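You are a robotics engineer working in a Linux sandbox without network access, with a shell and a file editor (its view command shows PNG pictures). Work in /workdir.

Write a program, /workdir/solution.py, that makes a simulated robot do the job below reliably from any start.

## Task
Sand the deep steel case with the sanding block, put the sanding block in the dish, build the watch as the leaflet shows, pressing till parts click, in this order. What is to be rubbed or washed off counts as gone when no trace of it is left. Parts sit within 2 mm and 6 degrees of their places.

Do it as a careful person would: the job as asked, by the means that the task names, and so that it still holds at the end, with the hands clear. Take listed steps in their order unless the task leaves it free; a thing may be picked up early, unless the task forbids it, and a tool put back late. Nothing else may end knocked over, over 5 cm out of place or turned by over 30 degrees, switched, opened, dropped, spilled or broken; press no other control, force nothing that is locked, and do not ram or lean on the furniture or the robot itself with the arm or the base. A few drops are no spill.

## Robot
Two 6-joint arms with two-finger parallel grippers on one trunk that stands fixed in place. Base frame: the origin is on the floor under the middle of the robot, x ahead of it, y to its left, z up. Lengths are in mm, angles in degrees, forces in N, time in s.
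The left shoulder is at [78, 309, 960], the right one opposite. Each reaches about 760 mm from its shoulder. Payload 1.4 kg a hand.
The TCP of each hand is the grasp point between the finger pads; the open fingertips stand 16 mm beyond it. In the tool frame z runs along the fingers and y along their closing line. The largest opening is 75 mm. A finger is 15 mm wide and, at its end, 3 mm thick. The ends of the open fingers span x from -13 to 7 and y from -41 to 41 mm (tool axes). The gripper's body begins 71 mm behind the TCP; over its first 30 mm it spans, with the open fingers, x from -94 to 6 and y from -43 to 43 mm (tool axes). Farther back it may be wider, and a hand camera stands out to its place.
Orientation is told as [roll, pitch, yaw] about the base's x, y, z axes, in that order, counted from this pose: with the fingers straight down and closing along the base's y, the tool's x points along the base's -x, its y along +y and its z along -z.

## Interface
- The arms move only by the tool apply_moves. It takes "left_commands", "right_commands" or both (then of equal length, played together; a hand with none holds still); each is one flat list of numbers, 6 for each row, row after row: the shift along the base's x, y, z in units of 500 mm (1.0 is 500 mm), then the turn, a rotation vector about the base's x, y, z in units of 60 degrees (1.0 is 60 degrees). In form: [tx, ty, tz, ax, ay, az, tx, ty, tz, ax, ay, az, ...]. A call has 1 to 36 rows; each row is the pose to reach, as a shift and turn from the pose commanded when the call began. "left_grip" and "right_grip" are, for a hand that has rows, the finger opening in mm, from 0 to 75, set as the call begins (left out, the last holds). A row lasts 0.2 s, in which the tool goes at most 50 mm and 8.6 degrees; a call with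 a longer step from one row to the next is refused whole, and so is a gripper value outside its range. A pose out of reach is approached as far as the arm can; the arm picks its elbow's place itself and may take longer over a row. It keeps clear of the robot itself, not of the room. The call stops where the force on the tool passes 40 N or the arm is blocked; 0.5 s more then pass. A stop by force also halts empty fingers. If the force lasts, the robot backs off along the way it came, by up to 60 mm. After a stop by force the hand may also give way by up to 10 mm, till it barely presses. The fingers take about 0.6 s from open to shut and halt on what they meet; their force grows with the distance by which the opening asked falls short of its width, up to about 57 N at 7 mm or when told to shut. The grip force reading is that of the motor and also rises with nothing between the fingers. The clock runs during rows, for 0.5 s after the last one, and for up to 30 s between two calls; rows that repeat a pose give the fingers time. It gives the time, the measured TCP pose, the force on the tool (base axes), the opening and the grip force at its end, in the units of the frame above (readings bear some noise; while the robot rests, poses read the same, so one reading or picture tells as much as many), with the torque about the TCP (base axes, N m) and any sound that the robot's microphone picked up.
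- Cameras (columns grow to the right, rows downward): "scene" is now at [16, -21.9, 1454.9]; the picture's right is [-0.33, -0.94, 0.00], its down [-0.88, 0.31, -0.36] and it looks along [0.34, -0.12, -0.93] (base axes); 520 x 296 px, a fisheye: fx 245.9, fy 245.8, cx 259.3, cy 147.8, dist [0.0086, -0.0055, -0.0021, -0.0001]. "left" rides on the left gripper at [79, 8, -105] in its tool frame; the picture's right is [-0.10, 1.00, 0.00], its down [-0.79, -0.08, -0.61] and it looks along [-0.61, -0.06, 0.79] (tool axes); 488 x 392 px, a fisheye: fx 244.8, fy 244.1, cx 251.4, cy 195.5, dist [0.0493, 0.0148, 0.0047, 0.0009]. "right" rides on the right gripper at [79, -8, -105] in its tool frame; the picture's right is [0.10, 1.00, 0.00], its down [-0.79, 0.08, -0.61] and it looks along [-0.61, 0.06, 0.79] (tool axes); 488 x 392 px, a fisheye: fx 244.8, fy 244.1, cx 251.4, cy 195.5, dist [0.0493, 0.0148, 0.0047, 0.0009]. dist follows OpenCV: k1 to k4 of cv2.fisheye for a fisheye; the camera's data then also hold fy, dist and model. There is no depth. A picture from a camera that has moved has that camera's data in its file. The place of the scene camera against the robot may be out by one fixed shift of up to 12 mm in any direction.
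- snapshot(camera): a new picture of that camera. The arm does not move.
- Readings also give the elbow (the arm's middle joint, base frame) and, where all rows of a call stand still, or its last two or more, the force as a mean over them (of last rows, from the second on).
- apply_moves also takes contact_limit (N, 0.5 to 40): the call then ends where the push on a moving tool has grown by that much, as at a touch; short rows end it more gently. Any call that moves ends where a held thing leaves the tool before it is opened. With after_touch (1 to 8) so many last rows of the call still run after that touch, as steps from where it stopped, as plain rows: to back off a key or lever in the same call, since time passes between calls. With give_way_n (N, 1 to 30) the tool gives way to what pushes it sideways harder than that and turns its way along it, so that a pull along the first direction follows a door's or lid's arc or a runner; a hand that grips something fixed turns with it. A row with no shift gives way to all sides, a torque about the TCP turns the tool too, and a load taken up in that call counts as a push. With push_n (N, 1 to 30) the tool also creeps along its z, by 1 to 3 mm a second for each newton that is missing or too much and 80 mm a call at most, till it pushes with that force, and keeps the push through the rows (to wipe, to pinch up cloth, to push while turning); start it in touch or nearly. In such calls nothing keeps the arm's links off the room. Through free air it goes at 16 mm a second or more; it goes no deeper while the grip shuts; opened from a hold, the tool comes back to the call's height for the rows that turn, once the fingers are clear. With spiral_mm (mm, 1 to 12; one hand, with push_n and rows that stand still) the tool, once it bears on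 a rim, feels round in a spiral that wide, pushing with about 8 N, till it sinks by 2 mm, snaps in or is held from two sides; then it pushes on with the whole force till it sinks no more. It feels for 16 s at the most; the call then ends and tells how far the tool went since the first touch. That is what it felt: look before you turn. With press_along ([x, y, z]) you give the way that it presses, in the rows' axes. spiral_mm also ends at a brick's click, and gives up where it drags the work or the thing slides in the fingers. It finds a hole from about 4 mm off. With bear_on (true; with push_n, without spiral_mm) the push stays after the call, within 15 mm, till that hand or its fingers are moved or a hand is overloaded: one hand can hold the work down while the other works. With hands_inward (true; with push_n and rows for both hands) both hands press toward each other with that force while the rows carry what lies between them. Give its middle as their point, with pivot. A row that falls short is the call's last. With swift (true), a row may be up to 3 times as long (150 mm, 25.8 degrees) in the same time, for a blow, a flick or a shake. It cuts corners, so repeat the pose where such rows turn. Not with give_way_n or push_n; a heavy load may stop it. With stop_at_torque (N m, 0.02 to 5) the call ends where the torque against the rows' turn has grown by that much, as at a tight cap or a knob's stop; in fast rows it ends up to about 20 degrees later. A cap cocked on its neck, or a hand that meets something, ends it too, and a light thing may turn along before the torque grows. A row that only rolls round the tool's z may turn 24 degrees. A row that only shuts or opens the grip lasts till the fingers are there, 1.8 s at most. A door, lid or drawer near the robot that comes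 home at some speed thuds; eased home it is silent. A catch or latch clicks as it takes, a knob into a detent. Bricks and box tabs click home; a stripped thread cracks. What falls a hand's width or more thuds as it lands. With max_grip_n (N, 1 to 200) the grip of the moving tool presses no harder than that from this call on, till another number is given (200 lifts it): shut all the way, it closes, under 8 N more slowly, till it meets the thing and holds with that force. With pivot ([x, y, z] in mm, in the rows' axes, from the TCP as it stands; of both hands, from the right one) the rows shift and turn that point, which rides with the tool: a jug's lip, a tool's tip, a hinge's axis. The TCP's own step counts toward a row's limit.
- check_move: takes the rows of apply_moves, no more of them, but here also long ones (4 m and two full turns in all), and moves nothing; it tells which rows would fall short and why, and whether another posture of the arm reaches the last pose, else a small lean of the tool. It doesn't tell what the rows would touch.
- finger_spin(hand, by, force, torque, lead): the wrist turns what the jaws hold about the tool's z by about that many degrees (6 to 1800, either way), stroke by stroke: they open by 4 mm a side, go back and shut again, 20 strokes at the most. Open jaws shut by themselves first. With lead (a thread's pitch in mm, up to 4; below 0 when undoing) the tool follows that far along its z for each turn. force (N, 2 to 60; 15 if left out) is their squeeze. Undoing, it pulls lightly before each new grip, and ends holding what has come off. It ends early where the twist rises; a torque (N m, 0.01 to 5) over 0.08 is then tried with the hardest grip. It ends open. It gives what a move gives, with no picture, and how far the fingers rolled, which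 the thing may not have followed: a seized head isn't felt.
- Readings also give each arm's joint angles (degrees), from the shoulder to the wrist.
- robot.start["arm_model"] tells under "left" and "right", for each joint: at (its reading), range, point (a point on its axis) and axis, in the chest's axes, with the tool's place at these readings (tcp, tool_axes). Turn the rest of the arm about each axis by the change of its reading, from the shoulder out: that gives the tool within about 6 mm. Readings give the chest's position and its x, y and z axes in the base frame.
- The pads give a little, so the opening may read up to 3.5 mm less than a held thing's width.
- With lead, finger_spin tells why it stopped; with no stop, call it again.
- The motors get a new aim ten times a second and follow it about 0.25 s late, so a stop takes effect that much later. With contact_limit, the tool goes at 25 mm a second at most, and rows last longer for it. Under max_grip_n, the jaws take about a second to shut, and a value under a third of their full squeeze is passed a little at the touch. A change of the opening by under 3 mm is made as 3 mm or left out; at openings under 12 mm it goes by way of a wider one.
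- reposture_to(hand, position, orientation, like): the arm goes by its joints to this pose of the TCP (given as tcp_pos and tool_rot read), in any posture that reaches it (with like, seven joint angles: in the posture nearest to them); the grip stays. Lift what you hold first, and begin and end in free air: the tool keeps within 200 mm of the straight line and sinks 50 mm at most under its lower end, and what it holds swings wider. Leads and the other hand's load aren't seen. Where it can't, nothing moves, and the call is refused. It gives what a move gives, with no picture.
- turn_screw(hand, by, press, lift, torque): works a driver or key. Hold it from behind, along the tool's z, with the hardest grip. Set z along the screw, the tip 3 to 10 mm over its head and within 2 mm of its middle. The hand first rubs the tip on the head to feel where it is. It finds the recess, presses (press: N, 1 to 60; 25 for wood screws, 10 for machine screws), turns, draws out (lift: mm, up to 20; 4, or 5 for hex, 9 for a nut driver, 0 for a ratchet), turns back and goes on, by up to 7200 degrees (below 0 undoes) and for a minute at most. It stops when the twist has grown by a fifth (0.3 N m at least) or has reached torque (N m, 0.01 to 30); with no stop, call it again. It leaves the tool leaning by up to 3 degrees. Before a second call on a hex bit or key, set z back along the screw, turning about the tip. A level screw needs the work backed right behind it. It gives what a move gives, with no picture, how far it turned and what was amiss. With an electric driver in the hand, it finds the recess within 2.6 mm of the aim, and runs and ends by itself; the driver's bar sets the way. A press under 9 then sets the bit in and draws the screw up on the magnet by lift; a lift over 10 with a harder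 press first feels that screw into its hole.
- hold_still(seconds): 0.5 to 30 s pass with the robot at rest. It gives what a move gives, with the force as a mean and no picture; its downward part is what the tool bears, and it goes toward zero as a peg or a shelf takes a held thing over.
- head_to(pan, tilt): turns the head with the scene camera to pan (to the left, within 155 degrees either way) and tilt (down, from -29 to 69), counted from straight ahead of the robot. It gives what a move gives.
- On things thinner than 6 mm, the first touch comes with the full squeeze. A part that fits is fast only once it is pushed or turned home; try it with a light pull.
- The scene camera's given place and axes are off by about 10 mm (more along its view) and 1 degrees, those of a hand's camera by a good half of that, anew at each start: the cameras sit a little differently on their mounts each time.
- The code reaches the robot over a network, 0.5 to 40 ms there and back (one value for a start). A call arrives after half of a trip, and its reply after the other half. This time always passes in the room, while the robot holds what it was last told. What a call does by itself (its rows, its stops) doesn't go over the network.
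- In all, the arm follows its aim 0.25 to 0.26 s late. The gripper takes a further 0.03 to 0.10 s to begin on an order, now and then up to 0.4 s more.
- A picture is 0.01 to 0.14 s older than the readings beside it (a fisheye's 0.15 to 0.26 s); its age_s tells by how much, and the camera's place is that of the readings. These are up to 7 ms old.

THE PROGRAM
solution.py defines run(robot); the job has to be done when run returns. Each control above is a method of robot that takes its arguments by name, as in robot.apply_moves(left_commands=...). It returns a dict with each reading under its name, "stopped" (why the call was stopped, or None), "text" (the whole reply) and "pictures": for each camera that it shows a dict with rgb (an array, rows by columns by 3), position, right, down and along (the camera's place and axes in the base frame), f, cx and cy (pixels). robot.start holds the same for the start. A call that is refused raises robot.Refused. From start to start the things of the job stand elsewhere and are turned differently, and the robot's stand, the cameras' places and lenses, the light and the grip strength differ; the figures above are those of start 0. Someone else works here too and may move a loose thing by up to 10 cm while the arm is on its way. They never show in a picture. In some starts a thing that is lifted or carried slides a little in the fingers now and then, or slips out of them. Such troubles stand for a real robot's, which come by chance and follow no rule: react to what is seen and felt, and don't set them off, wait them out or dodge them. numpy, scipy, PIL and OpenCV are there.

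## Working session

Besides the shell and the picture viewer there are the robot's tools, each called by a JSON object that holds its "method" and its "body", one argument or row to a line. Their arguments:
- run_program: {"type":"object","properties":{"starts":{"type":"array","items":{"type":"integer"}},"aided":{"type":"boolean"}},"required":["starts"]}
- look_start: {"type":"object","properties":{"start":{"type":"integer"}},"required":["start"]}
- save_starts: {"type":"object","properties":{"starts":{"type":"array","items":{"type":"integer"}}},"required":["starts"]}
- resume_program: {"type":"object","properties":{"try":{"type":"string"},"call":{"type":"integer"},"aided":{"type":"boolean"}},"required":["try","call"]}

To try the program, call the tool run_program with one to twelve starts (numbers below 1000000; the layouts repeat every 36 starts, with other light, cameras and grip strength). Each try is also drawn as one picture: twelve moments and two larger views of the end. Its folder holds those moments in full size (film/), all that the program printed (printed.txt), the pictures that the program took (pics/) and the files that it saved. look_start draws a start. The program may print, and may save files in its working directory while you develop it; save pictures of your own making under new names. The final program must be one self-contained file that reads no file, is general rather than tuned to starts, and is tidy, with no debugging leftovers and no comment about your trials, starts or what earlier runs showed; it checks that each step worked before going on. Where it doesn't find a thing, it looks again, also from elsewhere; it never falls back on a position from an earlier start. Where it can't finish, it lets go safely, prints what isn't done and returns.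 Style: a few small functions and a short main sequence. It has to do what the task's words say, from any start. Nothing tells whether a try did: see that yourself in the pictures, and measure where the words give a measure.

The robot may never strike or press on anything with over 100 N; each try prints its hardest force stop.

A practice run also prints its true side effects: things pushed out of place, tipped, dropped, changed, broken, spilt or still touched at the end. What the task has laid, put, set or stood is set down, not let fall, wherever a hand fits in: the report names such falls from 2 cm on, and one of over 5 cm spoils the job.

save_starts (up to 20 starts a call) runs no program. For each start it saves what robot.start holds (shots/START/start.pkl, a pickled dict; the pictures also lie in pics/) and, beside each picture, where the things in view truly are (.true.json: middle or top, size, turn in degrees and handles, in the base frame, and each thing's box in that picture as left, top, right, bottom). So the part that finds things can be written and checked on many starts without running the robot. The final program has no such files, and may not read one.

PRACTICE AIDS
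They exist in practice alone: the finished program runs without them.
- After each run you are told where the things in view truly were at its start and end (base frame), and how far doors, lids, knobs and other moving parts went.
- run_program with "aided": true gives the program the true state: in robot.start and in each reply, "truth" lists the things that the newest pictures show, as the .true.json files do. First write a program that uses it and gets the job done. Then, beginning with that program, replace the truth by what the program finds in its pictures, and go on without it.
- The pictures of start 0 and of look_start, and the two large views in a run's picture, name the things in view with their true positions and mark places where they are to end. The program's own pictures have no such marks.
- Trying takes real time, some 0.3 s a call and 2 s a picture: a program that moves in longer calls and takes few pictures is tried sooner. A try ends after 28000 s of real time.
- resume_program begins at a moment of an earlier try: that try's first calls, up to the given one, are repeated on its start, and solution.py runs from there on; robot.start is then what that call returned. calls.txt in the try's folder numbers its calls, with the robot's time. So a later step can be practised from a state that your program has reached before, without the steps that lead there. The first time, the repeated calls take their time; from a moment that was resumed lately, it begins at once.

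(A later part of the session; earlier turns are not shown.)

```bash
cd /workdir && cat dev/q3.py; for r in 48 49 50 51 52 53 54 55 56; do python3 dev/q3.py $r 2>/dev/null; done | cut -c1-170
```

```text
exec(open('/workdir/tools/new.py').read())
for p in sorted(glob.glob('/workdir/runs/0[4-9]*/log.pkl')):
    run,st=int(p.split('/')[3][:3]),int(p.split('start')[1].split('/')[0])
    if run<int(sys.argv[1]): continue
    try: L=load(run,st); H0=true_holder(L)
    except Exception: continue
    for i,e in enumerate(L[:-1]):
        n=e['load']
        if not n or 'strap' not in n or L[i+1]['load'] or 'lay_on_case' not in e['tag'] or 'set_aside' in e['tag']: continue
        j=i
        while 'land' in L[j-1]['tag'] and L[j-1]['load']: j-=1
        def tr(e,name):
            t=e['truth'].get(name); 
            if not t or 'centre' not in t: return None
            return t
        def sy(e):
            t=tr(e,n); return 'none' if t is None else f"{wrap(t['yaw']+90):4.0f} t{t['tilt']:2.0f} end{r1(carry(true_pose(n,e['truth']),(0,0,0))-H0)[:2]} z{t['foot_top_z'][0]-740:.0f}"
        cy=lambda e:(lambda t:np.nan if t is None else wrap(t['yaw']+90))(tr(e,'deep steel case'))
        H=e['things']['holder']; bel=inv(H)@e['pose']@inv(e['mount'])@e['held']; sgn=90 if n[0]=='b' else -90
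        tip=carry(inv(e['held']),TIP)
        print(run,st,n[:4],f"#{j}-{i} grip{np.round(tip)} goal {yaw_of(inv(H)@e['things']['case']):4.1f} bel {wrap(yaw_of(bel)-sgn):4.1f} | case",*[f'{cy(L[k]):.0f}' for k in range(j,i+2)],'| held',sy(e),'| free',sy(L[i+1]))
52 291 buck #57-57 grip[34.  0. -2.] goal -0.5 bel 20.9 | case 2 2 | held   21 t 7 end[-108.5 -323.9] z16 | free   70 t 7 end[ -87.7 -237.6] z15
52 293 buck #79-81 grip[60.  0.  1.] goal  0.5 bel  0.7 | case -1 -1 -1 -1 | held    1 t 0 end[ 0.9 23.3] z28 | free    2 t 1 end[-0.3 23.3] z22
52 293 tail #92-94 grip[54.  0.  1.] goal -2.0 bel -2.0 | case -1 -1 -1 -1 | held   -2 t 1 end[  1.2 -25.3] z30 | free   -1 t 0 end[ -0.8 -25.3] z23
52 294 buck #59-60 grip[45. -0.  4.] goal  1.0 bel  0.8 | case 0 0 0 | held    0 t179 end[ 0.2 24.3] z31 | free   -2 t180 end[-0.3 24.3] z22
52 294 buck #76-77 grip[35. -0. -2.] goal  1.5 bel  1.3 | case 1 1 1 | held    2 t180 end[ 0.7 26.3] z27 | free    3 t180 end[-1.6 25.4] z22
52 294 buck #93-94 grip[34. -0. -2.] goal  2.0 bel  2.2 | case 3 3 3 | held    2 t179 end[-1.3 24.3] z27 | free    2 t180 end[-2.3 23.3] z22
52 294 buck #113-115 grip[36.  0. -2.] goal -0.5 bel -0.4 | case 7 4 6 6 | held   -1 t180 end[-0.5 24.3] z27 | free    0 t180 end[-2.8 24.3] z22
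52 294 buck #134-136 grip[35. -0. -3.] goal  1.0 bel  1.1 | case 7 5 4 4 | held    2 t176 end[-1.3 22.3] z22 | free    2 t180 end[-1.3 23.3] z22
52 294 buck #154-155 grip[35. -0. -2.] goal  0.5 bel  0.2 | case 4 0 0 | held    1 t161 end[-0.1 24.3] z22 | free    0 t180 end[-0.8 25.3] z22
52 294 buck #170-172 grip[35. -0. -4.] goal  1.0 bel  1.0 | case 6 3 2 2 | held    1 t170 end[-0.1 25.3] z21 | free    1 t180 end[-1.1 25.3] z22
52 294 buck #190-193 grip[35. -0. -3.] goal -0.5 bel -0.3 | case 4 3 0 -2 -2 | held    0 t171 end[ 1.2 25.3] z22 | free    1 t180 end[ 0.9 25.3] z22
52 307 buck #119-122 grip[33. -0.  3.] goal -0.0 bel -0.1 | case -1 2 1 2 3 | held    0 t14 end[ 0.2 22.3] z25 | free   -4 t 1 end[-1.8 23.4] z22
52 307 tail #135-136 grip[61. -0.  1.] goal -2.0 bel -1.7 | case -3 -3 -3 | held   -2 t 1 end[ -1.8 -24.3] z27 | free   -2 t 0 end[ -0.8 -25.3] z23
52 322 buck #69-70 grip[40. -0.  2.] goal  0.5 bel  0.5 | case 0 -1 -1 | held    0 t 1 end[ 0.2 22.3] z26 | free    1 t 1 end[ 0.9 23.3] z22
52 322 tail #79-80 grip[56.  0.  1.] goal -0.5 bel -0.4 | case -1 -1 0 | held   -1 t 1 end[  1.2 -26.3] z28 | free    0 t 0 end[  0.2 -25.3] z23
55 291 buck #70-72 grip[33. -0.  3.] goal -2.0 bel -2.1 | case 0 2 1 2 | held   -2 t 1 end[ 1.7 24.3] z28 | free   -5 t 1 end[-1.5 22.5] z22
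55 291 tail #85-87 grip[65. -0. -1.] goal -2.0 bel -2.1 | case 0 1 1 1 | held   -2 t 7 end[ -1.8 -23.3] z25 | free   -2 t 4 end[ -0.8 -23.3] z22
55 294 buck #57-58 grip[33.  0.  2.] goal  1.0 bel  1.0 | case 0 1 2 | held    1 t 0 end[ 0.9 25.3] z28 | free    4 t 2 end[-0.8 24.4] z22
55 294 tail #68-70 grip[61.  0.  1.] goal  0.5 bel  0.3 | case 1 1 1 1 | held    0 t 0 end[  0.2 -22.3] z25 | free    0 t 0 end[  0.2 -23.3] z23
55 305 buck #96-97 grip[35.  0.  4.] goal  2.0 bel  2.0 | case 4 4 4 | held    2 t 7 end[-1.3 23.3] z26 | free    2 t 1 end[-1.3 24.3] z22
55 305 tail #111-112 grip[84. -0.  1.] goal -1.5 bel -1.4 | case 8 8 8 | held   -2 t 7 end[  1.2 -24.3] z25 | free   -1 t 4 end[  2.2 -24.3] z22
55 307 buck #88-89 grip[34. -0.  3.] goal  0.5 bel  0.2 | case 0 1 1 | held    0 t13 end[ 0.2 22.3] z23 | free    1 t 1 end[-0.1 23.3] z22
55 307 tail #103-104 grip[83. -0.  1.] goal  2.0 bel  2.0 | case -1 -1 -1 | held    2 t 0 end[  2.2 -25.3] z28 | free    3 t 0 end[  0.2 -24.4] z23
55 320 buck #58-60 grip[69. -0.  2.] goal  0.5 bel  0.7 | case 0 -6 -6 -6 | held    1 t 2 end[ 0.9 22.3] z26 | free   -2 t18 end[ 0.7 22.3] z19
55 320 tail #70-71 grip[54. -0.  1.] goal -2.5 bel -2.5 | case -1 -1 -1 | held   -3 t 0 end[  0.2 -24.4] z29 | free   -2 t 0 end[ -0.8 -24.3] z23
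56 291 buck #64-67 grip[64.  1.  1.] goal -0.0 bel -0.2 | case 0 0 0 0 0 | held    1 t 5 end[ 1.9 27.3] z28 | free    4 t 1 end[ 0.2 27.4] z22
56 291 tail #91-94 grip[64. -0. -3.] goal  0.2 bel  0.2 | case 1 -2 -8 -6 -5 | held    0 t 7 end[  1.2 -23.3] z27 | free  -12 t28 end[ -3.  -24.5] z4
56 291 tail #124-126 grip[66. -0.  3.] goal -1.0 bel -0.9 | case -1 -1 -1 -1 | held   -1 t 7 end[ -0.8 -24.3] z27 | free   -1 t 0 end[ -0.8 -24.3] z23
56 293 buck #57-60 grip[27.  0.  5.] goal  0.2 bel  0.5 | case 0 2 2 2 4 | held    0 t 5 end[-1.8 25.3] z24 | free    0 t 1 end[-1.8 24.3] z22
56 293 tail #73-74 grip[56.  0.  1.] goal  0.8 bel  0.6 | case 1 1 0 | held    0 t 0 end[  2.2 -25.3] z28 | free    0 t 0 end[  0.2 -25.3] z23
56 297 buck #64-66 grip[18. -0.  2.] goal -0.4 bel -0.5 | case 0 0 0 0 | held    0 t 7 end[ 0.2 23.3] z28 | free    2 t 1 end[-0.3 24.3] z22
56 297 tail #80-81 grip[55.  0.  1.] goal -0.0 bel -0.3 | case 0 -4 -4 | held   -1 t 0 end[  2.2 -25.3] z29 | free   -1 t 0 end[ -1.8 -24.3] z23
56 305 buck #78-80 grip[43.  0.  3.] goal -0.9 bel -1.1 | case -1 2 2 2 | held   -1 t 7 end[ 0.5 24.3] z26 | free    0 t 1 end[-1.8 24.3] z22
56 305 tail #90-92 grip[68.  0. -2.] goal  1.4 bel  1.2 | case 1 -3 -2 -6 | held    1 t 6 end[  0.2 -26.3] z23 | free    0 t 0 end[ -1.8 -24.3] z23
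56 307 buck #76-78 grip[36. -0.  3.] goal -0.3 bel -0.4 | case 0 0 0 0 | held    0 t13 end[ 0.2 22.3] z28 | free   -1 t 1 end[-0.5 22.3] z22
56 307 tail #89-90 grip[70. -0. -2.] goal -1.3 bel -1.3 | case -1 -1 -1 | held   -2 t 1 end[  2.2 -28.3] z28 | free   -4 t 0 end[  0.2 -28.4] z22
57 291 buck #74-76 grip[62.  0.  1.] goal  0.1 bel  0.1 | case 1 1 1 1 | held    0 t 6 end[-0.8 24.3] z29 | free    2 t 1 end[-0.3 24.3] z22
57 291 tail #99-101 grip[66. -0. -3.] goal -0.7 bel -0.7 | case 0 0 0 0 | held   -1 t 7 end[  0.2 -24.3] z28 | free   -1 t 0 end[  0.2 -25.3] z23
57 305 buck #79-81 grip[43. -0.  3.] goal -0.8 bel -0.6 | case -1 4 4 4 | held   -1 t 9 end[-0.5 26.3] z30 | free    2 t 0 end[-17.3  25.3] z6
57 319 buck #56-58 grip[43. -1. -4.] goal  0.1 bel  0.1 | case 0 0 0 0 | held    0 t 3 end[ 0.2 26.3] z28 | free   -3 t 1 end[-0.  24.4] z22
57 319 tail #71-73 grip[63.  0.  1.] goal  0.1 bel -0.0 | case 0 0 0 0 | held    0 t 0 end[  1.2 -24.3] z28 | free    0 t 0 end[  1.2 -24.3] z23
57 321 buck #80-81 grip[34.  0.  3.] goal -0.3 bel -0.5 | case 0 0 0 | held    0 t 1 end[ 2.2 26.3] z29 | free   -1 t 1 end[-0.5 26.3] z22
57 321 tail #91-92 grip[55. -0.  1.] goal  1.0 bel  1.1 | case 1 0 0 | held    1 t 1 end[  0.2 -24.3] z29 | free    1 t 0 end[  0.2 -23.3] z23
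52 291 buck #57-57 grip[34.  0. -2.] goal -0.5 bel 20.9 | case 2 2 | held   21 t 7 end[-108.5 -323.9] z16 | free   70 t 7 end[ -87.7 -237.6] z15
52 293 buck #79-81 grip[60.  0.  1.] goal  0.5 bel  0.7 | case -1 -1 -1 -1 | held    1 t 0 end[ 0.9 23.3] z28 | free    2 t 1 end[-0.3 23.3] z22
52 293 tail #92-94 grip[54.  0.  1.] goal -2.0 bel -2.0 | case -1 -1 -1 -1 | held   -2 t 1 end[  1.2 -25.3] z30 | free   -1 t 0 end[ -0.8 -25.3] z23
52 294 buck #59-60 grip[45. -0.  4.] goal  1.0 bel  0.8 | case 0 0 0 | held    0 t179 end[ 0.2 24.3] z31 | free   -2 t180 end[-0.3 24.3] z22
52 294 buck #76-77 grip[35. -0. -2.] goal  1.5 bel  1.3 | case 1 1 1 | held    2 t180 end[ 0.7 26.3] z27 | free    3 t180 end[-1.6 25.4] z22
52 294 buck #93-94 grip[34. -0. -2.] goal  2.0 bel  2.2 | case 3 3 3 | held    2 t179 end[-1.3 24.3] z27 | free    2 t180 end[-2.3 23.3] z22
52 294 buck #113-115 grip[36.  0. -2.] goal -0.5 bel -0.4 | case 7 4 6 6 | held   -1 t180 end[-0.5 24.3] z27 | free    0 t180 end[-2.8 24.3] z22
52 294 buck #134-136 grip[35. -0. -3.] goal  1.0 bel  1.1 | case 7 5 4 4 | held    2 t176 end[-1.3 22.3] z22 | free    2 t180 end[-1.3 23.3] z22
52 294 buck #154-155 grip[35. -0. -2.] goal  0.5 bel  0.2 | case 4 0 0 | held    1 t161 end[-0.1 24.3] z22 | free    0 t180 end[-0.8 25.3] z22
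52 294 buck #170-172 grip[35. -0. -4.] goal  1.0 bel  1.0 | case 6 3 2 2 | held    1 t170 end[-0.1 25.3] z21 | free    1 t180 end[-1.1 25.3] z22
52 294 buck #190-193 grip[35. -0. -3.] goal -0.5 bel -0.3 | case 4 3 0 -2 -2 | held    0 t171 end[ 1.2 25.3] z22 | free    1 t180 end[ 0.9 25.3] z22
52 307 buck #119-122 grip[33. -0.  3.] goal -0.0 bel -0.1 | case -1 2 1 2 3 | held    0 t14 end[ 0.2 22.3] z25 | free   -4 t 1 end[-1.8 23.4] z22
52 307 tail #135-136 grip[61. -0.  1.] goal -2.0 bel -1.7 | case -3 -3 -3 | held   -2 t 1 end[ -1.8 -24.3] z27 | free   -2 t 0 end[ -0.8 -25.3] z23
52 322 buck #69-70 grip[40. -0.  2.] goal  0.5 bel  0.5 | case 0 -1 -1 | held    0 t 1 end[ 0.2 22.3] z26 | free    1 t 1 end[ 0.9 23.3] z22
52 322 tail #79-80 grip[56.  0.  1.] goal -0.5 bel -0.4 | case -1 -1 0 | held   -1 t 1 end[  1.2 -26.3] z28 | free    0 t 0 end[  0.2 -25.3] z23
55 291 buck #70-72 grip[33. -0.  3.] goal -2.0 bel -2.1 | case 0 2 1 2 | held   -2 t 1 end[ 1.7 24.3] z28 | free   -5 t 1 end[-1.5 22.5] z22
55 291 tail #85-87 grip[65. -0. -1.] goal -2.0 bel -2.1 | case 0 1 1 1 | held   -2 t 7 end[ -1.8 -23.3] z25 | free   -2 t 4 end[ -0.8 -23.3] z22
55 294 buck #57-58 grip[33.  0.  2.] goal  1.0 bel  1.0 | case 0 1 2 | held    1 t 0 end[ 0.9 25.3] z28 | free    4 t 2 end[-0.8 24.4] z22
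55 294 tail #68-70 grip[61.  0.  1.] goal  0.5 bel  0.3 | case 1 1 1 1 | held    0 t 0 end[  0.2 -22.3] z25 | free    0 t 0 end[  0.2 -23.3] z23
55 305 buck #96-97 grip[35.  0.  4.] goal  2.0 bel  2.0 | case 4 4 4 | held    2 t 7 end[-1.3 23.3] z26 | free    2 t 1 end[-1.3 24.3] z22
55 305 tail #111-112 grip[84. -0.  1.] goal -1.5 bel -1.4 | case 8 8 8 | held   -2 t 7 end[  1.2 -24.3] z25 | free   -1 t 4 end[  2.2 -24.3] z22
55 307 buck #88-89 grip[34. -0.  3.] goal  0.5 bel  0.2 | case 0 1 1 | held    0 t13 end[ 0.2 22.3] z23 | free    1 t 1 end[-0.1 23.3] z22
55 307 tail #103-104 grip[83. -0.  1.] goal  2.0 bel  2.0 | case -1 -1 -1 | held    2 t 0 end[  2.2 -25.3] z28 | free    3 t 0 end[  0.2 -24.4] z23
55 320 buck #58-60 grip[69. -0.  2.] goal  0.5 bel  0.7 | case 0 -6 -6 -6 | held    1 t 2 end[ 0.9 22.3] z26 | free   -2 t18 end[ 0.7 22.3] z19
55 320 tail #70-71 grip[54. -0.  1.] goal -2.5 bel -2.5 | case -1 -1 -1 | held   -3 t 0 end[  0.2 -24.4] z29 | free   -2 t 0 end[ -0.8 -24.3] z23
56 291 buck #64-67 grip[64.  1.  1.] goal -0.0 bel -0.2 | case 0 0 0 0 0 | held    1 t 5 end[ 1.9 27.3] z28 | free    4 t 1 end[ 0.2 27.4] z22
56 291 tail #91-94 grip[64. -0. -3.] goal  0.2 bel  0.2 | case 1 -2 -8 -6 -5 | held    0 t 7 end[  1.2 -23.3] z27 | free  -12 t28 end[ -3.  -24.5] z4
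56 291 tail #124-126 grip[66. -0.  3.] goal -1.0 bel -0.9 | case -1 -1 -1 -1 | held   -1 t 7 end[ -0.8 -24.3] z27 | free   -1 t 0 end[ -0.8 -24.3] z23
56 293 buck #57-60 grip[27.  0.  5.] goal  0.2 bel  0.5 | case 0 2 2 2 4 | held    0 t 5 end[-1.8 25.3] z24 | free    0 t 1 end[-1.8 24.3] z22
56 293 tail #73-74 grip[56.  0.  1.] goal  0.8 bel  0.6 | case 1 1 0 | held    0 t 0 end[  2.2 -25.3] z28 | free    0 t 0 end[  0.2 -25.3] z23
56 297 buck #64-66 grip[18. -0.  2.] goal -0.4 bel -0.5 | case 0 0 0 0 | held    0 t 7 end[ 0.2 23.3] z28 | free    2 t 1 end[-0.3 24.3] z22
56 297 tail #80-81 grip[55.  0.  1.] goal -0.0 bel -0.3 | case 0 -4 -4 | held   -1 t 0 end[  2.2 -25.3] z29 | free   -1 t 0 end[ -1.8 -24.3] z23
56 305 buck #78-80 grip[43.  0.  3.] goal -0.9 bel -1.1 | case -1 2 2 2 | held   -1 t 7 end[ 0.5 24.3] z26 | free    0 t 1 end[-1.8 24.3] z22
56 305 tail #90-92 grip[68.  0. -2.] goal  1.4 bel  1.2 | case 1 -3 -2 -6 | held    1 t 6 end[  0.2 -26.3] z23 | free    0 t 0 end[ -1.8 -24.3] z23
56 307 buck #76-78 grip[36. -0.  3.] goal -0.3 bel -0.4 | case 0 0 0 0 | held    0 t13 end[ 0.2 22.3] z28 | free   -1 t 1 end[-0.5 22.3] z22
56 307 tail #89-90 grip[70. -0. -2.] goal -1.3 bel -1.3 | case -1 -1 -1 | held   -2 t 1 end[  2.2 -28.3] z28 | free   -4 t 0 end[  0.2 -28.4] z22
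57 291 buck #74-76 grip[62.  0.  1.] goal  0.1 bel  0.1 | case 1 1 1 1 | held    0 t 6 end[-0.8 24.3] z29 | free    2 t 1 end[-0.3 24.3] z22
57 291 tail #99-101 grip[66. -0. -3.] goal -0.7 bel -0.7 | case 0 0 0 0 | held   -1 t 7 end[  0.2 -24.3] z28 | free   -1 t 0 end[  0.2 -25.3] z23
57 305 buck #79-81 grip[43. -0.  3.] goal -0.8 bel -0.6 | case -1 4 4 4 | held   -1 t 9 end[-0.5 26.3] z30 | free    2 t 0 end[-17.3  25.3] z6
57 319 buck #56-58 grip[43. -1. -4.] goal  0.1 bel  0.1 | case 0 0 0 0 | held    0 t 3 end[ 0.2 26.3] z28 | free   -3 t 1 end[-0.  24.4] z22
57 319 tail #71-73 grip[63.  0.  1.] goal  0.1 bel -0.0 | case 0 0 0 0 | held    0 t 0 end[  1.2 -24.3] z28 | free    0 t 0 end[  1.2 -24.3] z23
57 321 buck #80-81 grip[34.  0.  3.] goal -0.3 bel -0.5 | case 0 0 0 | held    0 t 1 end[ 2.2 26.3] z29 | free   -1 t 1 end[-0.5 26.3] z22
57 321 tail #91-92 grip[55. -0.  1.] goal  1.0 bel  1.1 | case 1 0 0 | held    1 t 1 end[  0.2 -24.3] z29 | free    1 t 0 end[  0.2 -23.3] z23
52 291 buck #57-57 grip[34.  0. -2.] goal -0.5 bel 20.9 | case 2 2 | held   21 t 7 end[-108.5 -323.9] z16 | free   70 t 7 end[ -87.7 -237.6] z15
52 293 buck #79-81 grip[60.  0.  1.] goal  0.5 bel  0.7 | case -1 -1 -1 -1 | held    1 t 0 end[ 0.9 23.3] z28 | free    2 t 1 end[-0.3 23.3] z22
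52 293 tail #92-94 grip[54.  0.  1.] goal -2.0 bel -2.0 | case -1 -1 -1 -1 | held   -2 t 1 end[  1.2 -25.3] z30 | free   -1 t 0 end[ -0.8 -25.3] z23
52 294 buck #59-60 grip[45. -0.  4.] goal  1.0 bel  0.8 | case 0 0 0 | held    0 t179 end[ 0.2 24.3] z31 | free   -2 t180 end[-0.3 24.3] z22
52 294 buck #76-77 grip[35. -0. -2.] goal  1.5 bel  1.3 | case 1 1 1 | held    2 t180 end[ 0.7 26.3] z27 | free    3 t180 end[-1.6 25.4] z22
52 294 buck #93-94 grip[34. -0. -2.] goal  2.0 bel  2.2 | case 3 3 3 | held    2 t179 end[-1.3 24.3] z27 | free    2 t180 end[-2.3 23.3] z22
52 294 buck #113-115 grip[36.  0. -2.] goal -0.5 bel -0.4 | case 7 4 6 6 | held   -1 t180 end[-0.5 24.3] z27 | free    0 t180 end[-2.8 24.3] z22
52 294 buck #134-136 grip[35. -0. -3.] goal  1.0 bel  1.1 | case 7 5 4 4 | held    2 t176 end[-1.3 22.3] z22 | free    2 t180 end[-1.3 23.3] z22
52 294 buck #154-155 grip[35. -0. -2.] goal  0.5 bel  0.2 | case 4 0 0 | held    1 t161 end[-0.1 24.3] z22 | free    0 t180 end[-0.8 25.3] z22
< truncated lines 117-234 >
...t 0 end[  1.2 -24.3] z23
57 321 buck #80-81 grip[34.  0.  3.] goal -0.3 bel -0.5 | case 0 0 0 | held    0 t 1 end[ 2.2 26.3] z29 | free   -1 t 1 end[-0.5 26.3] z22
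57 321 tail #91-92 grip[55. -0.  1.] goal  1.0 bel  1.1 | case 1 0 0 | held    1 t 1 end[  0.2 -24.3] z29 | free    1 t 0 end[  0.2 -23.3] z23
55 291 buck #70-72 grip[33. -0.  3.] goal -2.0 bel -2.1 | case 0 2 1 2 | held   -2 t 1 end[ 1.7 24.3] z28 | free   -5 t 1 end[-1.5 22.5] z22
55 291 tail #85-87 grip[65. -0. -1.] goal -2.0 bel -2.1 | case 0 1 1 1 | held   -2 t 7 end[ -1.8 -23.3] z25 | free   -2 t 4 end[ -0.8 -23.3] z22
55 294 buck #57-58 grip[33.  0.  2.] goal  1.0 bel  1.0 | case 0 1 2 | held    1 t 0 end[ 0.9 25.3] z28 | free    4 t 2 end[-0.8 24.4] z22
55 294 tail #68-70 grip[61.  0.  1.] goal  0.5 bel  0.3 | case 1 1 1 1 | held    0 t 0 end[  0.2 -22.3] z25 | free    0 t 0 end[  0.2 -23.3] z23
55 305 buck #96-97 grip[35.  0.  4.] goal  2.0 bel  2.0 | case 4 4 4 | held    2 t 7 end[-1.3 23.3] z26 | free    2 t 1 end[-1.3 24.3] z22
55 305 tail #111-112 grip[84. -0.  1.] goal -1.5 bel -1.4 | case 8 8 8 | held   -2 t 7 end[  1.2 -24.3] z25 | free   -1 t 4 end[  2.2 -24.3] z22
55 307 buck #88-89 grip[34. -0.  3.] goal  0.5 bel  0.2 | case 0 1 1 | held    0 t13 end[ 0.2 22.3] z23 | free    1 t 1 end[-0.1 23.3] z22
55 307 tail #103-104 grip[83. -0.  1.] goal  2.0 bel  2.0 | case -1 -1 -1 | held    2 t 0 end[  2.2 -25.3] z28 | free    3 t 0 end[  0.2 -24.4] z23
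55 320 buck #58-60 grip[69. -0.  2.] goal  0.5 bel  0.7 | case 0 -6 -6 -6 | held    1 t 2 end[ 0.9 22.3] z26 | free   -2 t18 end[ 0.7 22.3] z19
55 320 tail #70-71 grip[54. -0.  1.] goal -2.5 bel -2.5 | case -1 -1 -1 | held   -3 t 0 end[  0.2 -24.4] z29 | free   -2 t 0 end[ -0.8 -24.3] z23
56 291 buck #64-67 grip[64.  1.  1.] goal -0.0 bel -0.2 | case 0 0 0 0 0 | held    1 t 5 end[ 1.9 27.3] z28 | free    4 t 1 end[ 0.2 27.4] z22
56 291 tail #91-94 grip[64. -0. -3.] goal  0.2 bel  0.2 | case 1 -2 -8 -6 -5 | held    0 t 7 end[  1.2 -23.3] z27 | free  -12 t28 end[ -3.  -24.5] z4
56 291 tail #124-126 grip[66. -0.  3.] goal -1.0 bel -0.9 | case -1 -1 -1 -1 | held   -1 t 7 end[ -0.8 -24.3] z27 | free   -1 t 0 end[ -0.8 -24.3] z23
56 293 buck #57-60 grip[27.  0.  5.] goal  0.2 bel  0.5 | case 0 2 2 2 4 | held    0 t 5 end[-1.8 25.3] z24 | free    0 t 1 end[-1.8 24.3] z22
56 293 tail #73-74 grip[56.  0.  1.] goal  0.8 bel  0.6 | case 1 1 0 | held    0 t 0 end[  2.2 -25.3] z28 | free    0 t 0 end[  0.2 -25.3] z23
56 297 buck #64-66 grip[18. -0.  2.] goal -0.4 bel -0.5 | case 0 0 0 0 | held    0 t 7 end[ 0.2 23.3] z28 | free    2 t 1 end[-0.3 24.3] z22
56 297 tail #80-81 grip[55.  0.  1.] goal -0.0 bel -0.3 | case 0 -4 -4 | held   -1 t 0 end[  2.2 -25.3] z29 | free   -1 t 0 end[ -1.8 -24.3] z23
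56 305 buck #78-80 grip[43.  0.  3.] goal -0.9 bel -1.1 | case -1 2 2 2 | held   -1 t 7 end[ 0.5 24.3] z26 | free    0 t 1 end[-1.8 24.3] z22
56 305 tail #90-92 grip[68.  0. -2.] goal  1.4 bel  1.2 | case 1 -3 -2 -6 | held    1 t 6 end[  0.2 -26.3] z23 | free    0 t 0 end[ -1.8 -24.3] z23
56 307 buck #76-78 grip[36. -0.  3.] goal -0.3 bel -0.4 | case 0 0 0 0 | held    0 t13 end[ 0.2 22.3] z28 | free   -1 t 1 end[-0.5 22.3] z22
56 307 tail #89-90 grip[70. -0. -2.] goal -1.3 bel -1.3 | case -1 -1 -1 | held   -2 t 1 end[  2.2 -28.3] z28 | free   -4 t 0 end[  0.2 -28.4] z22
57 291 buck #74-76 grip[62.  0.  1.] goal  0.1 bel  0.1 | case 1 1 1 1 | held    0 t 6 end[-0.8 24.3] z29 | free    2 t 1 end[-0.3 24.3] z22
57 291 tail #99-101 grip[66. -0. -3.] goal -0.7 bel -0.7 | case 0 0 0 0 | held   -1 t 7 end[  0.2 -24.3] z28 | free   -1 t 0 end[  0.2 -25.3] z23
57 305 buck #79-81 grip[43. -0.  3.] goal -0.8 bel -0.6 | case -1 4 4 4 | held   -1 t 9 end[-0.5 26.3] z30 | free    2 t 0 end[-17.3  25.3] z6
57 319 buck #56-58 grip[43. -1. -4.] goal  0.1 bel  0.1 | case 0 0 0 0 | held    0 t 3 end[ 0.2 26.3] z28 | free   -3 t 1 end[-0.  24.4] z22
57 319 tail #71-73 grip[63.  0.  1.] goal  0.1 bel -0.0 | case 0 0 0 0 | held    0 t 0 end[  1.2 -24.3] z28 | free    0 t 0 end[  1.2 -24.3] z23
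57 321 buck #80-81 grip[34.  0.  3.] goal -0.3 bel -0.5 | case 0 0 0 | held    0 t 1 end[ 2.2 26.3] z29 | free   -1 t 1 end[-0.5 26.3] z22
57 321 tail #91-92 grip[55. -0.  1.] goal  1.0 bel  1.1 | case 1 0 0 | held    1 t 1 end[  0.2 -24.3] z29 | free    1 t 0 end[  0.2 -23.3] z23
55 291 buck #70-72 grip[33. -0.  3.] goal -2.0 bel -2.1 | case 0 2 1 2 | held   -2 t 1 end[ 1.7 24.3] z28 | free   -5 t 1 end[-1.5 22.5] z22
55 291 tail #85-87 grip[65. -0. -1.] goal -2.0 bel -2.1 | case 0 1 1 1 | held   -2 t 7 end[ -1.8 -23.3] z25 | free   -2 t 4 end[ -0.8 -23.3] z22
55 294 buck #57-58 grip[33.  0.  2.] goal  1.0 bel  1.0 | case 0 1 2 | held    1 t 0 end[ 0.9 25.3] z28 | free    4 t 2 end[-0.8 24.4] z22
55 294 tail #68-70 grip[61.  0.  1.] goal  0.5 bel  0.3 | case 1 1 1 1 | held    0 t 0 end[  0.2 -22.3] z25 | free    0 t 0 end[  0.2 -23.3] z23
55 305 buck #96-97 grip[35.  0.  4.] goal  2.0 bel  2.0 | case 4 4 4 | held    2 t 7 end[-1.3 23.3] z26 | free    2 t 1 end[-1.3 24.3] z22
55 305 tail #111-112 grip[84. -0.  1.] goal -1.5 bel -1.4 | case 8 8 8 | held   -2 t 7 end[  1.2 -24.3] z25 | free   -1 t 4 end[  2.2 -24.3] z22
55 307 buck #88-89 grip[34. -0.  3.] goal  0.5 bel  0.2 | case 0 1 1 | held    0 t13 end[ 0.2 22.3] z23 | free    1 t 1 end[-0.1 23.3] z22
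55 307 tail #103-104 grip[83. -0.  1.] goal  2.0 bel  2.0 | case -1 -1 -1 | held    2 t 0 end[  2.2 -25.3] z28 | free    3 t 0 end[  0.2 -24.4] z23
55 320 buck #58-60 grip[69. -0.  2.] goal  0.5 bel  0.7 | case 0 -6 -6 -6 | held    1 t 2 end[ 0.9 22.3] z26 | free   -2 t18 end[ 0.7 22.3] z19
55 320 tail #70-71 grip[54. -0.  1.] goal -2.5 bel -2.5 | case -1 -1 -1 | held   -3 t 0 end[  0.2 -24.4] z29 | free   -2 t 0 end[ -0.8 -24.3] z23
56 291 buck #64-67 grip[64.  1.  1.] goal -0.0 bel -0.2 | case 0 0 0 0 0 | held    1 t 5 end[ 1.9 27.3] z28 | free    4 t 1 end[ 0.2 27.4] z22
56 291 tail #91-94 grip[64. -0. -3.] goal  0.2 bel  0.2 | case 1 -2 -8 -6 -5 | held    0 t 7 end[  1.2 -23.3] z27 | free  -12 t28 end[ -3.  -24.5] z4
56 291 tail #124-126 grip[66. -0.  3.] goal -1.0 bel -0.9 | case -1 -1 -1 -1 | held   -1 t 7 end[ -0.8 -24.3] z27 | free   -1 t 0 end[ -0.8 -24.3] z23
56 293 buck #57-60 grip[27.  0.  5.] goal  0.2 bel  0.5 | case 0 2 2 2 4 | held    0 t 5 end[-1.8 25.3] z24 | free    0 t 1 end[-1.8 24.3] z22
56 293 tail #73-74 grip[56.  0.  1.] goal  0.8 bel  0.6 | case 1 1 0 | held    0 t 0 end[  2.2 -25.3] z28 | free    0 t 0 end[  0.2 -25.3] z23
56 297 buck #64-66 grip[18. -0.  2.] goal -0.4 bel -0.5 | case 0 0 0 0 | held    0 t 7 end[ 0.2 23.3] z28 | free    2 t 1 end[-0.3 24.3] z22
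56 297 tail #80-81 grip[55.  0.  1.] goal -0.0 bel -0.3 | case 0 -4 -4 | held   -1 t 0 end[  2.2 -25.3] z29 | free   -1 t 0 end[ -1.8 -24.3] z23
56 305 buck #78-80 grip[43.  0.  3.] goal -0.9 bel -1.1 | case -1 2 2 2 | held   -1 t 7 end[ 0.5 24.3] z26 | free    0 t 1 end[-1.8 24.3] z22
56 305 tail #90-92 grip[68.  0. -2.] goal  1.4 bel  1.2 | case 1 -3 -2 -6 | held    1 t 6 end[  0.2 -26.3] z23 | free    0 t 0 end[ -1.8 -24.3] z23
56 307 buck #76-78 grip[36. -0.  3.] goal -0.3 bel -0.4 | case 0 0 0 0 | held    0 t13 end[ 0.2 22.3] z28 | free   -1 t 1 end[-0.5 22.3] z22
56 307 tail #89-90 grip[70. -0. -2.] goal -1.3 bel -1.3 | case -1 -1 -1 | held   -2 t 1 end[  2.2 -28.3] z28 | free   -4 t 0 end[  0.2 -28.4] z22
57 291 buck #74-76 grip[62.  0.  1.] goal  0.1 bel  0.1 | case 1 1 1 1 | held    0 t 6 end[-0.8 24.3] z29 | free    2 t 1 end[-0.3 24.3] z22
57 291 tail #99-101 grip[66. -0. -3.] goal -0.7 bel -0.7 | case 0 0 0 0 | held   -1 t 7 end[  0.2 -24.3] z28 | free   -1 t 0 end[  0.2 -25.3] z23
57 305 buck #79-81 grip[43. -0.  3.] goal -0.8 bel -0.6 | case -1 4 4 4 | held   -1 t 9 end[-0.5 26.3] z30 | free    2 t 0 end[-17.3  25.3] z6
57 319 buck #56-58 grip[43. -1. -4.] goal  0.1 bel  0.1 | case 0 0 0 0 | held    0 t 3 end[ 0.2 26.3] z28 | free   -3 t 1 end[-0.  24.4] z22
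57 319 tail #71-73 grip[63.  0.  1.] goal  0.1 bel -0.0 | case 0 0 0 0 | held    0 t 0 end[  1.2 -24.3] z28 | free    0 t 0 end[  1.2 -24.3] z23
57 321 buck #80-81 grip[34.  0.  3.] goal -0.3 bel -0.5 | case 0 0 0 | held    0 t 1 end[ 2.2 26.3] z29 | free   -1 t 1 end[-0.5 26.3] z22
57 321 tail #91-92 grip[55. -0.  1.] goal  1.0 bel  1.1 | case 1 0 0 | held    1 t 1 end[  0.2 -24.3] z29 | free    1 t 0 end[  0.2 -23.3] z23
55 291 buck #70-72 grip[33. -0.  3.] goal -2.0 bel -2.1 | case 0 2 1 2 | held   -2 t 1 end[ 1.7 24.3] z28 | free   -5 t 1 end[-1.5 22.5] z22
55 291 tail #85-87 grip[65. -0. -1.] goal -2.0 bel -2.1 | case 0 1 1 1 | held   -2 t 7 end[ -1.8 -23.3] z25 | free   -2 t 4 end[ -0.8 -23.3] z22
55 294 buck #57-58 grip[33.  0.  2.] goal  1.0 bel  1.0 | case 0 1 2 | held    1 t 0 end[ 0.9 25.3] z28 | free    4 t 2 end[-0.8 24.4] z22
55 294 tail #68-70 grip[61.  0.  1.] goal  0.5 bel  0.3 | case 1 1 1 1 | held    0 t 0 end[  0.2 -22.3] z25 | free    0 t 0 end[  0.2 -23.3] z23
55 305 buck #96-97 grip[35.  0.  4.] goal  2.0 bel  2.0 | case 4 4 4 | held    2 t 7 end[-1.3 23.3] z26 | free    2 t 1 end[-1.3 24.3] z22
55 305 tail #111-112 grip[84. -0.  1.] goal -1.5 bel -1.4 | case 8 8 8 | held   -2 t 7 end[  1.2 -24.3] z25 | free   -1 t 4 end[  2.2 -24.3] z22
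55 307 buck #88-89 grip[34. -0.  3.] goal  0.5 bel  0.2 | case 0 1 1 | held    0 t13 end[ 0.2 22.3] z23 | free    1 t 1 end[-0.1 23.3] z22
55 307 tail #103-104 grip[83. -0.  1.] goal  2.0 bel  2.0 | case -1 -1 -1 | held    2 t 0 end[  2.2 -25.3] z28 | free    3 t 0 end[  0.2 -24.4] z23
55 320 buck #58-60 grip[69. -0.  2.] goal  0.5 bel  0.7 | case 0 -6 -6 -6 | held    1 t 2 end[ 0.9 22.3] z26 | free   -2 t18 end[ 0.7 22.3] z19
55 320 tail #70-71 grip[54. -0.  1.] goal -2.5 bel -2.5 | case -1 -1 -1 | held   -3 t 0 end[  0.2 -24.4] z29 | free   -2 t 0 end[ -0.8 -24.3] z23
56 291 buck #64-67 grip[64.  1.  1.] goal -0.0 bel -0.2 | case 0 0 0 0 0 | held    1 t 5 end[ 1.9 27.3] z28 | free    4 t 1 end[ 0.2 27.4] z22
56 291 tail #91-94 grip[64. -0. -3.] goal  0.2 bel  0.2 | case 1 -2 -8 -6 -5 | held    0 t 7 end[  1.2 -23.3] z27 | free  -12 t28 end[ -3.  -24.5] z4
56 291 tail #124-126 grip[66. -0.  3.] goal -1.0 bel -0.9 | case -1 -1 -1 -1 | held   -1 t 7 end[ -0.8 -24.3] z27 | free   -1 t 0 end[ -0.8 -24.3] z23
56 293 buck #57-60 grip[27.  0.  5.] goal  0.2 bel  0.5 | case 0 2 2 2 4 | held    0 t 5 end[-1.8 25.3] z24 | free    0 t 1 end[-1.8 24.3] z22
56 293 tail #73-74 grip[56.  0.  1.] goal  0.8 bel  0.6 | case 1 1 0 | held    0 t 0 end[  2.2 -25.3] z28 | free    0 t 0 end[  0.2 -25.3] z23
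56 297 buck #64-66 grip[18. -0.  2.] goal -0.4 bel -0.5 | case 0 0 0 0 | held    0 t 7 end[ 0.2 23.3] z28 | free    2 t 1 end[-0.3 24.3] z22
56 297 tail #80-81 grip[55.  0.  1.] goal -0.0 bel -0.3 | case 0 -4 -4 | held   -1 t 0 end[  2.2 -25.3] z29 | free   -1 t 0 end[ -1.8 -24.3] z23
56 305 buck #78-80 grip[43.  0.  3.] goal -0.9 bel -1.1 | case -1 2 2 2 | held   -1 t 7 end[ 0.5 24.3] z26 | free    0 t 1 end[-1.8 24.3] z22
56 305 tail #90-92 grip[68.  0. -2.] goal  1.4 bel  1.2 | case 1 -3 -2 -6 | held    1 t 6 end[  0.2 -26.3] z23 | free    0 t 0 end[ -1.8 -24.3] z23
56 307 buck #76-78 grip[36. -0.  3.] goal -0.3 bel -0.4 | case 0 0 0 0 | held    0 t13 end[ 0.2 22.3] z28 | free   -1 t 1 end[-0.5 22.3] z22
56 307 tail #89-90 grip[70. -0. -2.] goal -1.3 bel -1.3 | case -1 -1 -1 | held   -2 t 1 end[  2.2 -28.3] z28 | free   -4 t 0 end[  0.2 -28.4] z22
57 291 buck #74-76 grip[62.  0.  1.] goal  0.1 bel  0.1 | case 1 1 1 1 | held    0 t 6 end[-0.8 24.3] z29 | free    2 t 1 end[-0.3 24.3] z22
57 291 tail #99-101 grip[66. -0. -3.] goal -0.7 bel -0.7 | case 0 0 0 0 | held   -1 t 7 end[  0.2 -24.3] z28 | free   -1 t 0 end[  0.2 -25.3] z23
57 305 buck #79-81 grip[43. -0.  3.] goal -0.8 bel -0.6 | case -1 4 4 4 | held   -1 t 9 end[-0.5 26.3] z30 | free    2 t 0 end[-17.3  25.3] z6
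57 319 buck #56-58 grip[43. -1. -4.] goal  0.1 bel  0.1 | case 0 0 0 0 | held    0 t 3 end[ 0.2 26.3] z28 | free   -3 t 1 end[-0.  24.4] z22
57 319 tail #71-73 grip[63.  0.  1.] goal  0.1 bel -0.0 | case 0 0 0 0 | held    0 t 0 end[  1.2 -24.3] z28 | free    0 t 0 end[  1.2 -24.3] z23
57 321 buck #80-81 grip[34.  0.  3.] goal -0.3 bel -0.5 | case 0 0 0 | held    0 t 1 end[ 2.2 26.3] z29 | free   -1 t 1 end[-0.5 26.3] z22
57 321 tail #91-92 grip[55. -0.  1.] goal  1.0 bel  1.1 | case 1 0 0 | held    1 t 1 end[  0.2 -24.3] z29 | free    1 t 0 end[  0.2 -23.3] z23
56 291 buck #64-67 grip[64.  1.  1.] goal -0.0 bel -0.2 | case 0 0 0 0 0 | held    1 t 5 end[ 1.9 27.3] z28 | free    4 t 1 end[ 0.2 27.4] z22
56 291 tail #91-94 grip[64. -0. -3.] goal  0.2 bel  0.2 | case 1 -2 -8 -6 -5 | held    0 t 7 end[  1.2 -23.3] z27 | free  -12 t28 end[ -3.  -24.5] z4
56 291 tail #124-126 grip[66. -0.  3.] goal -1.0 bel -0.9 | case -1 -1 -1 -1 | held   -1 t 7 end[ -0.8 -24.3] z27 | free   -1 t 0 end[ -0.8 -24.3] z23
56 293 buck #57-60 grip[27.  0.  5.] goal  0.2 bel  0.5 | case 0 2 2 2 4 | held    0 t 5 end[-1.8 25.3] z24 | free    0 t 1 end[-1.8 24.3] z22
56 293 tail #73-74 grip[56.  0.  1.] goal  0.8 bel  0.6 | case 1 1 0 | held    0 t 0 end[  2.2 -25.3] z28 | free    0 t 0 end[  0.2 -25.3] z23
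56 297 buck #64-66 grip[18. -0.  2.] goal -0.4 bel -0.5 | case 0 0 0 0 | held    0 t 7 end[ 0.2 23.3] z28 | free    2 t 1 end[-0.3 24.3] z22
56 297 tail #80-81 grip[55.  0.  1.] goal -0.0 bel -0.3 | case 0 -4 -4 | held   -1 t 0 end[  2.2 -25.3] z29 | free   -1 t 0 end[ -1.8 -24.3] z23
56 305 buck #78-80 grip[43.  0.  3.] goal -0.9 bel -1.1 | case -1 2 2 2 | held   -1 t 7 end[ 0.5 24.3] z26 | free    0 t 1 end[-1.8 24.3] z22
56 305 tail #90-92 grip[68.  0. -2.] goal  1.4 bel  1.2 | case 1 -3 -2 -6 | held    1 t 6 end[  0.2 -26.3] z23 | free    0 t 0 end[ -1.8 -24.3] z23
56 307 buck #76-78 grip[36. -0.  3.] goal -0.3 bel -0.4 | case 0 0 0 0 | held    0 t13 end[ 0.2 22.3] z28 | free   -1 t 1 end[-0.5 22.3] z22
56 307 tail #89-90 grip[70. -0. -2.] goal -1.3 bel -1.3 | case -1 -1 -1 | held   -2 t 1 end[  2.2 -28.3] z28 | free   -4 t 0 end[  0.2 -28.4] z22
57 291 buck #74-76 grip[62.  0.  1.] goal  0.1 bel  0.1 | case 1 1 1 1 | held    0 t 6 end[-0.8 24.3] z29 | free    2 t 1 end[-0.3 24.3] z22
57 291 tail #99-101 grip[66. -0. -3.] goal -0.7 bel -0.7 | case 0 0 0 0 | held   -1 t 7 end[  0.2 -24.3] z28 | free   -1 t 0 end[  0.2 -25.3] z23
57 305 buck #79-81 grip[43. -0.  3.] goal -0.8 bel -0.6 | case -1 4 4 4 | held   -1 t 9 end[-0.5 26.3] z30 | free    2 t 0 end[-17.3  25.3] z6
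57 319 buck #56-58 grip[43. -1. -4.] goal  0.1 bel  0.1 | case 0 0 0 0 | held    0 t 3 end[ 0.2 26.3] z28 | free   -3 t 1 end[-0.  24.4] z22
57 319 tail #71-73 grip[63.  0.  1.] goal  0.1 bel -0.0 | case 0 0 0 0 | held    0 t 0 end[  1.2 -24.3] z28 | free    0 t 0 end[  1.2 -24.3] z23
57 321 buck #80-81 grip[34.  0.  3.] goal -0.3 bel -0.5 | case 0 0 0 | held    0 t 1 end[ 2.2 26.3] z29 | free   -1 t 1 end[-0.5 26.3] z22
57 321 tail #91-92 grip[55. -0.  1.] goal  1.0 bel  1.1 | case 1 0 0 | held    1 t 1 end[  0.2 -24.3] z29 | free    1 t 0 end[  0.2 -23.3] z23
```

```bash
cd /workdir; W=175 ./lg 57 321 'STEP 9' 400 1 'regain\|play\|rise\|detect parts\|detect dish\|detect strap rest\|detect sanding\|detect tail' | grep 'route\|PRINT\|grip\|detect buckle' | sed 's/next \[[^]]*\]//; s/detect buckle strap/D/; s/route buckle strap/R/' | head -42
```

```text
 530.9 R left tool (-48.9 -200 21.5 y-90.6 t45.3) lean 2 goal 0 cpu 0.4
 542.5 D ok #55 0.73 q 0.91  (-37.9 -153.3 11.2 y-90.4 t47.1) T[-39 -195 -2..19 y90 t44] E[0 -1 2.8 -0.4d]
 542.5 D any ok #55 0.72 q 0.91  (-37.9 -153.2 11.2 y-90.4 t47.1) T[-39 -195 -2..19 y90 t44] E[-0.1 -1 2.9 -0.4d]
 542.5 R left tool (-51 -200.3 23.1 y-90.4 t47.1) lean 2 goal 0 cpu 0.4
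 563.4 D ok #56 0.64 q 0.72  (-36.7 -152.6 11.2 y-90 t49.3) T[-39 -195 -2..19 y90 t44] E[1.2 -0.3 3 0.0d]
 581.4 D ok #57 0.58 q 0.73  (-36.5 -154.4 11.3 y-90.3 t49.1) T[-38 -197 -1..19 y90 t46] E[0.4 -0.2 2.9 -0.3d]
 598.9 D ok #58 0.60 q 0.70  (-35.5 -155.7 11.1 y-90.3 t49.3) T[-37 -197 -1..20 y90 t47] E[0.1 -1.4 3 -0.3d]
 605.2 PRINT the left arm does not get to its place
 618.9 R left tool (-49.2 -218.6 22.6 y-90.3 t49.3) lean 2 goal 0 cpu 0.3
 631 D ok #60 0.73 q 0.85  (-38.1 -156 11.2 y-90.7 t45.9) T[-39 -197 -2..19 y89 t43] E[-1 -1.7 3.3 0.3d]
 631 D any ok #60 0.74 q 0.85  (-38.3 -155.9 11.5 y-90.8 t46.3) T[-39 -197 -2..19 y89 t43] E[-1.2 -1.6 3.6 0.2d]
 631 R left tool (-52.1 -218.6 23.9 y-90.8 t46.3) lean 2 goal 0 cpu 0.4
 651.2 D ok #61 0.64 q 0.70  (-37.7 -155.8 11.1 y-90.9 t47.5) T[-39 -197 -2..19 y89 t43] E[-0.6 -1.5 3 0.1d]
 669.2 D ok #62 0.61 q 0.66  (-37.4 -155.8 11 y-90.9 t46.7) T[-39 -197 -2..19 y89 t43] E[-0.5 -1.5 3.1 0.1d]
 687.2 D ok #63 0.68 q 0.75  (-38.1 -156.3 10.7 y-90.5 t47.2) T[-39 -197 -2..19 y90 t43] E[-0.9 -2 2.8 -0.5d]
 694.7 D ok #64 0.64 q 0.69  (-37.5 -155.8 11.3 y-90.7 t46.3) T[-39 -197 -2..19 y90 t43] E[-0.1 -1.5 3.1 -0.7d]
 694.7 PRINT the left arm does not get to its place
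 710 R left tool (-50.9 -186.6 23.7 y-90.7 t46.3) lean 2 goal 0 cpu 0.4
 720.6 D ok #66 0.67 q 0.84  (-37.9 -154.3 11.8 y-91.6 t44.5) T[-39 -196 -2..19 y88 t43] E[-0.9 -1 3.4 0.4d]
 720.6 D any ok #66 0.66 q 0.82  (-37.5 -154.6 11.3 y-91.2 t44.9) T[-39 -196 -2..19 y88 t43] E[-1.3 -1.3 4 0.8d]
 720.6 R left tool (-51.6 -192.8 24.7 y-91.2 t45.0) lean 2 goal 0 cpu 0.4
 740.7 D ok #67 0.65 q 0.68  (-36.1 -153.5 11.1 y-91.3 t44.4) T[-39 -196 -2..19 y88 t43] E[1 -0.2 2.9 0.7d]
 758.8 D ok #68 0.63 q 0.74  (-35.7 -153.2 11.9 y-92.1 t48.4) T[-38 -196 -2..19 y88 t44] E[-0.1 0.1 3.5 -0.1d]
 776.9 D ok #69 0.37 q 0.27  (-37.5 -154.4 3.4 y-94.4 t12.3) T[-41 -195 0..4 y87 t0] E[-0.2 -2 2.5 -1.4d]
 776.9 PRINT the left arm can't reach
 791 R left tool (-44.3 -169 20.8 y-94.6 t18.3) lean 2 goal 0 cpu 0.4
 802.8 D any ok #71 0.61 q 0.24  (-39.5 -156 0.6 y-92.9 t0.2) T[-41 -195 0..4 y87 t0] E[-0.8 -3.7 0.5 0.1d]
 802.8 R right tool (-39.7 -161 19.8 y87.1 t8.2) lean 8 goal (-63.2 -83.4 0 y120 t0.0) cpu 17.1
 851.5 D any ok #72 0.78 q 0.34  (-39.5 -152.1 -0.6 y-92.9 t0.4) T[-41 -195 0..4 y87 t0] E[-0.9 0.3 -0.3 0.1d]
 851.5 R right tool (-40.2 -164.8 18.7 y87.1 t7.6) lean 8 goal (-70 -90.2 0 y150 t0.0) cpu 17.7
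 884.6 D ok #73 0.68 q 0.82  (-38.4 -152.8 0.2 y-93.1 t0.3) T[-41 -195 0..4 y87 t0] E[0.1 -0.4 0.4 -0.1d]
 888.4 grip 0 -> 20.8 drift [-2.7 0.1 -0.1]
 891 R right tool (-40.2 -169.9 30.9 y86.8 t7.7) lean 9 goal (-70 -90.2 0 y150 t0.0) cpu 15.5
 930.4 grip 30.5 -> 30.7 drift [0.3 0.4 1]
 932.9 R left tool (-103.3 -71.6 19.1 y-29.9 t7.0) lean 8 goal 0 cpu 0.4
 961.7 D ok #77 0.71 q 0.88  (-73 -89.2 -0.5 y150 t0.4) T[-109 -68 0..4 y-30 t0] E[-1.2 0.1 -0.2 0.0d]
 961.7 D any ok #77 0.71 q 0.88  (-73 -89.2 -0.5 y150 t0.4) T[-109 -68 0..4 y-30 t0] E[-1.2 0.1 -0.2 0.0d]
 961.7 R left tool (-104.9 -70.8 19 y-30 t7.6) lean 8 goal 0 cpu 0.5
 970.5 D ok #78 0.63 q 0.89  (-73.2 -89.5 -0.3 y150 t0.5) T[-109 -68 0..4 y-30 t0] E[-1.4 -0.1 0 -0.0d]
 973.9 grip 0 -> 20.2 drift [0.3 -2.3 -0.1]
 976.5 R left tool (-111.1 -66.5 31.4 y-30.2 t7.0) lean 8 goal 0 cpu 0.1
1005.7 grip 30.5 -> 30.2 drift [-0.2 0.8 -1.5]
```

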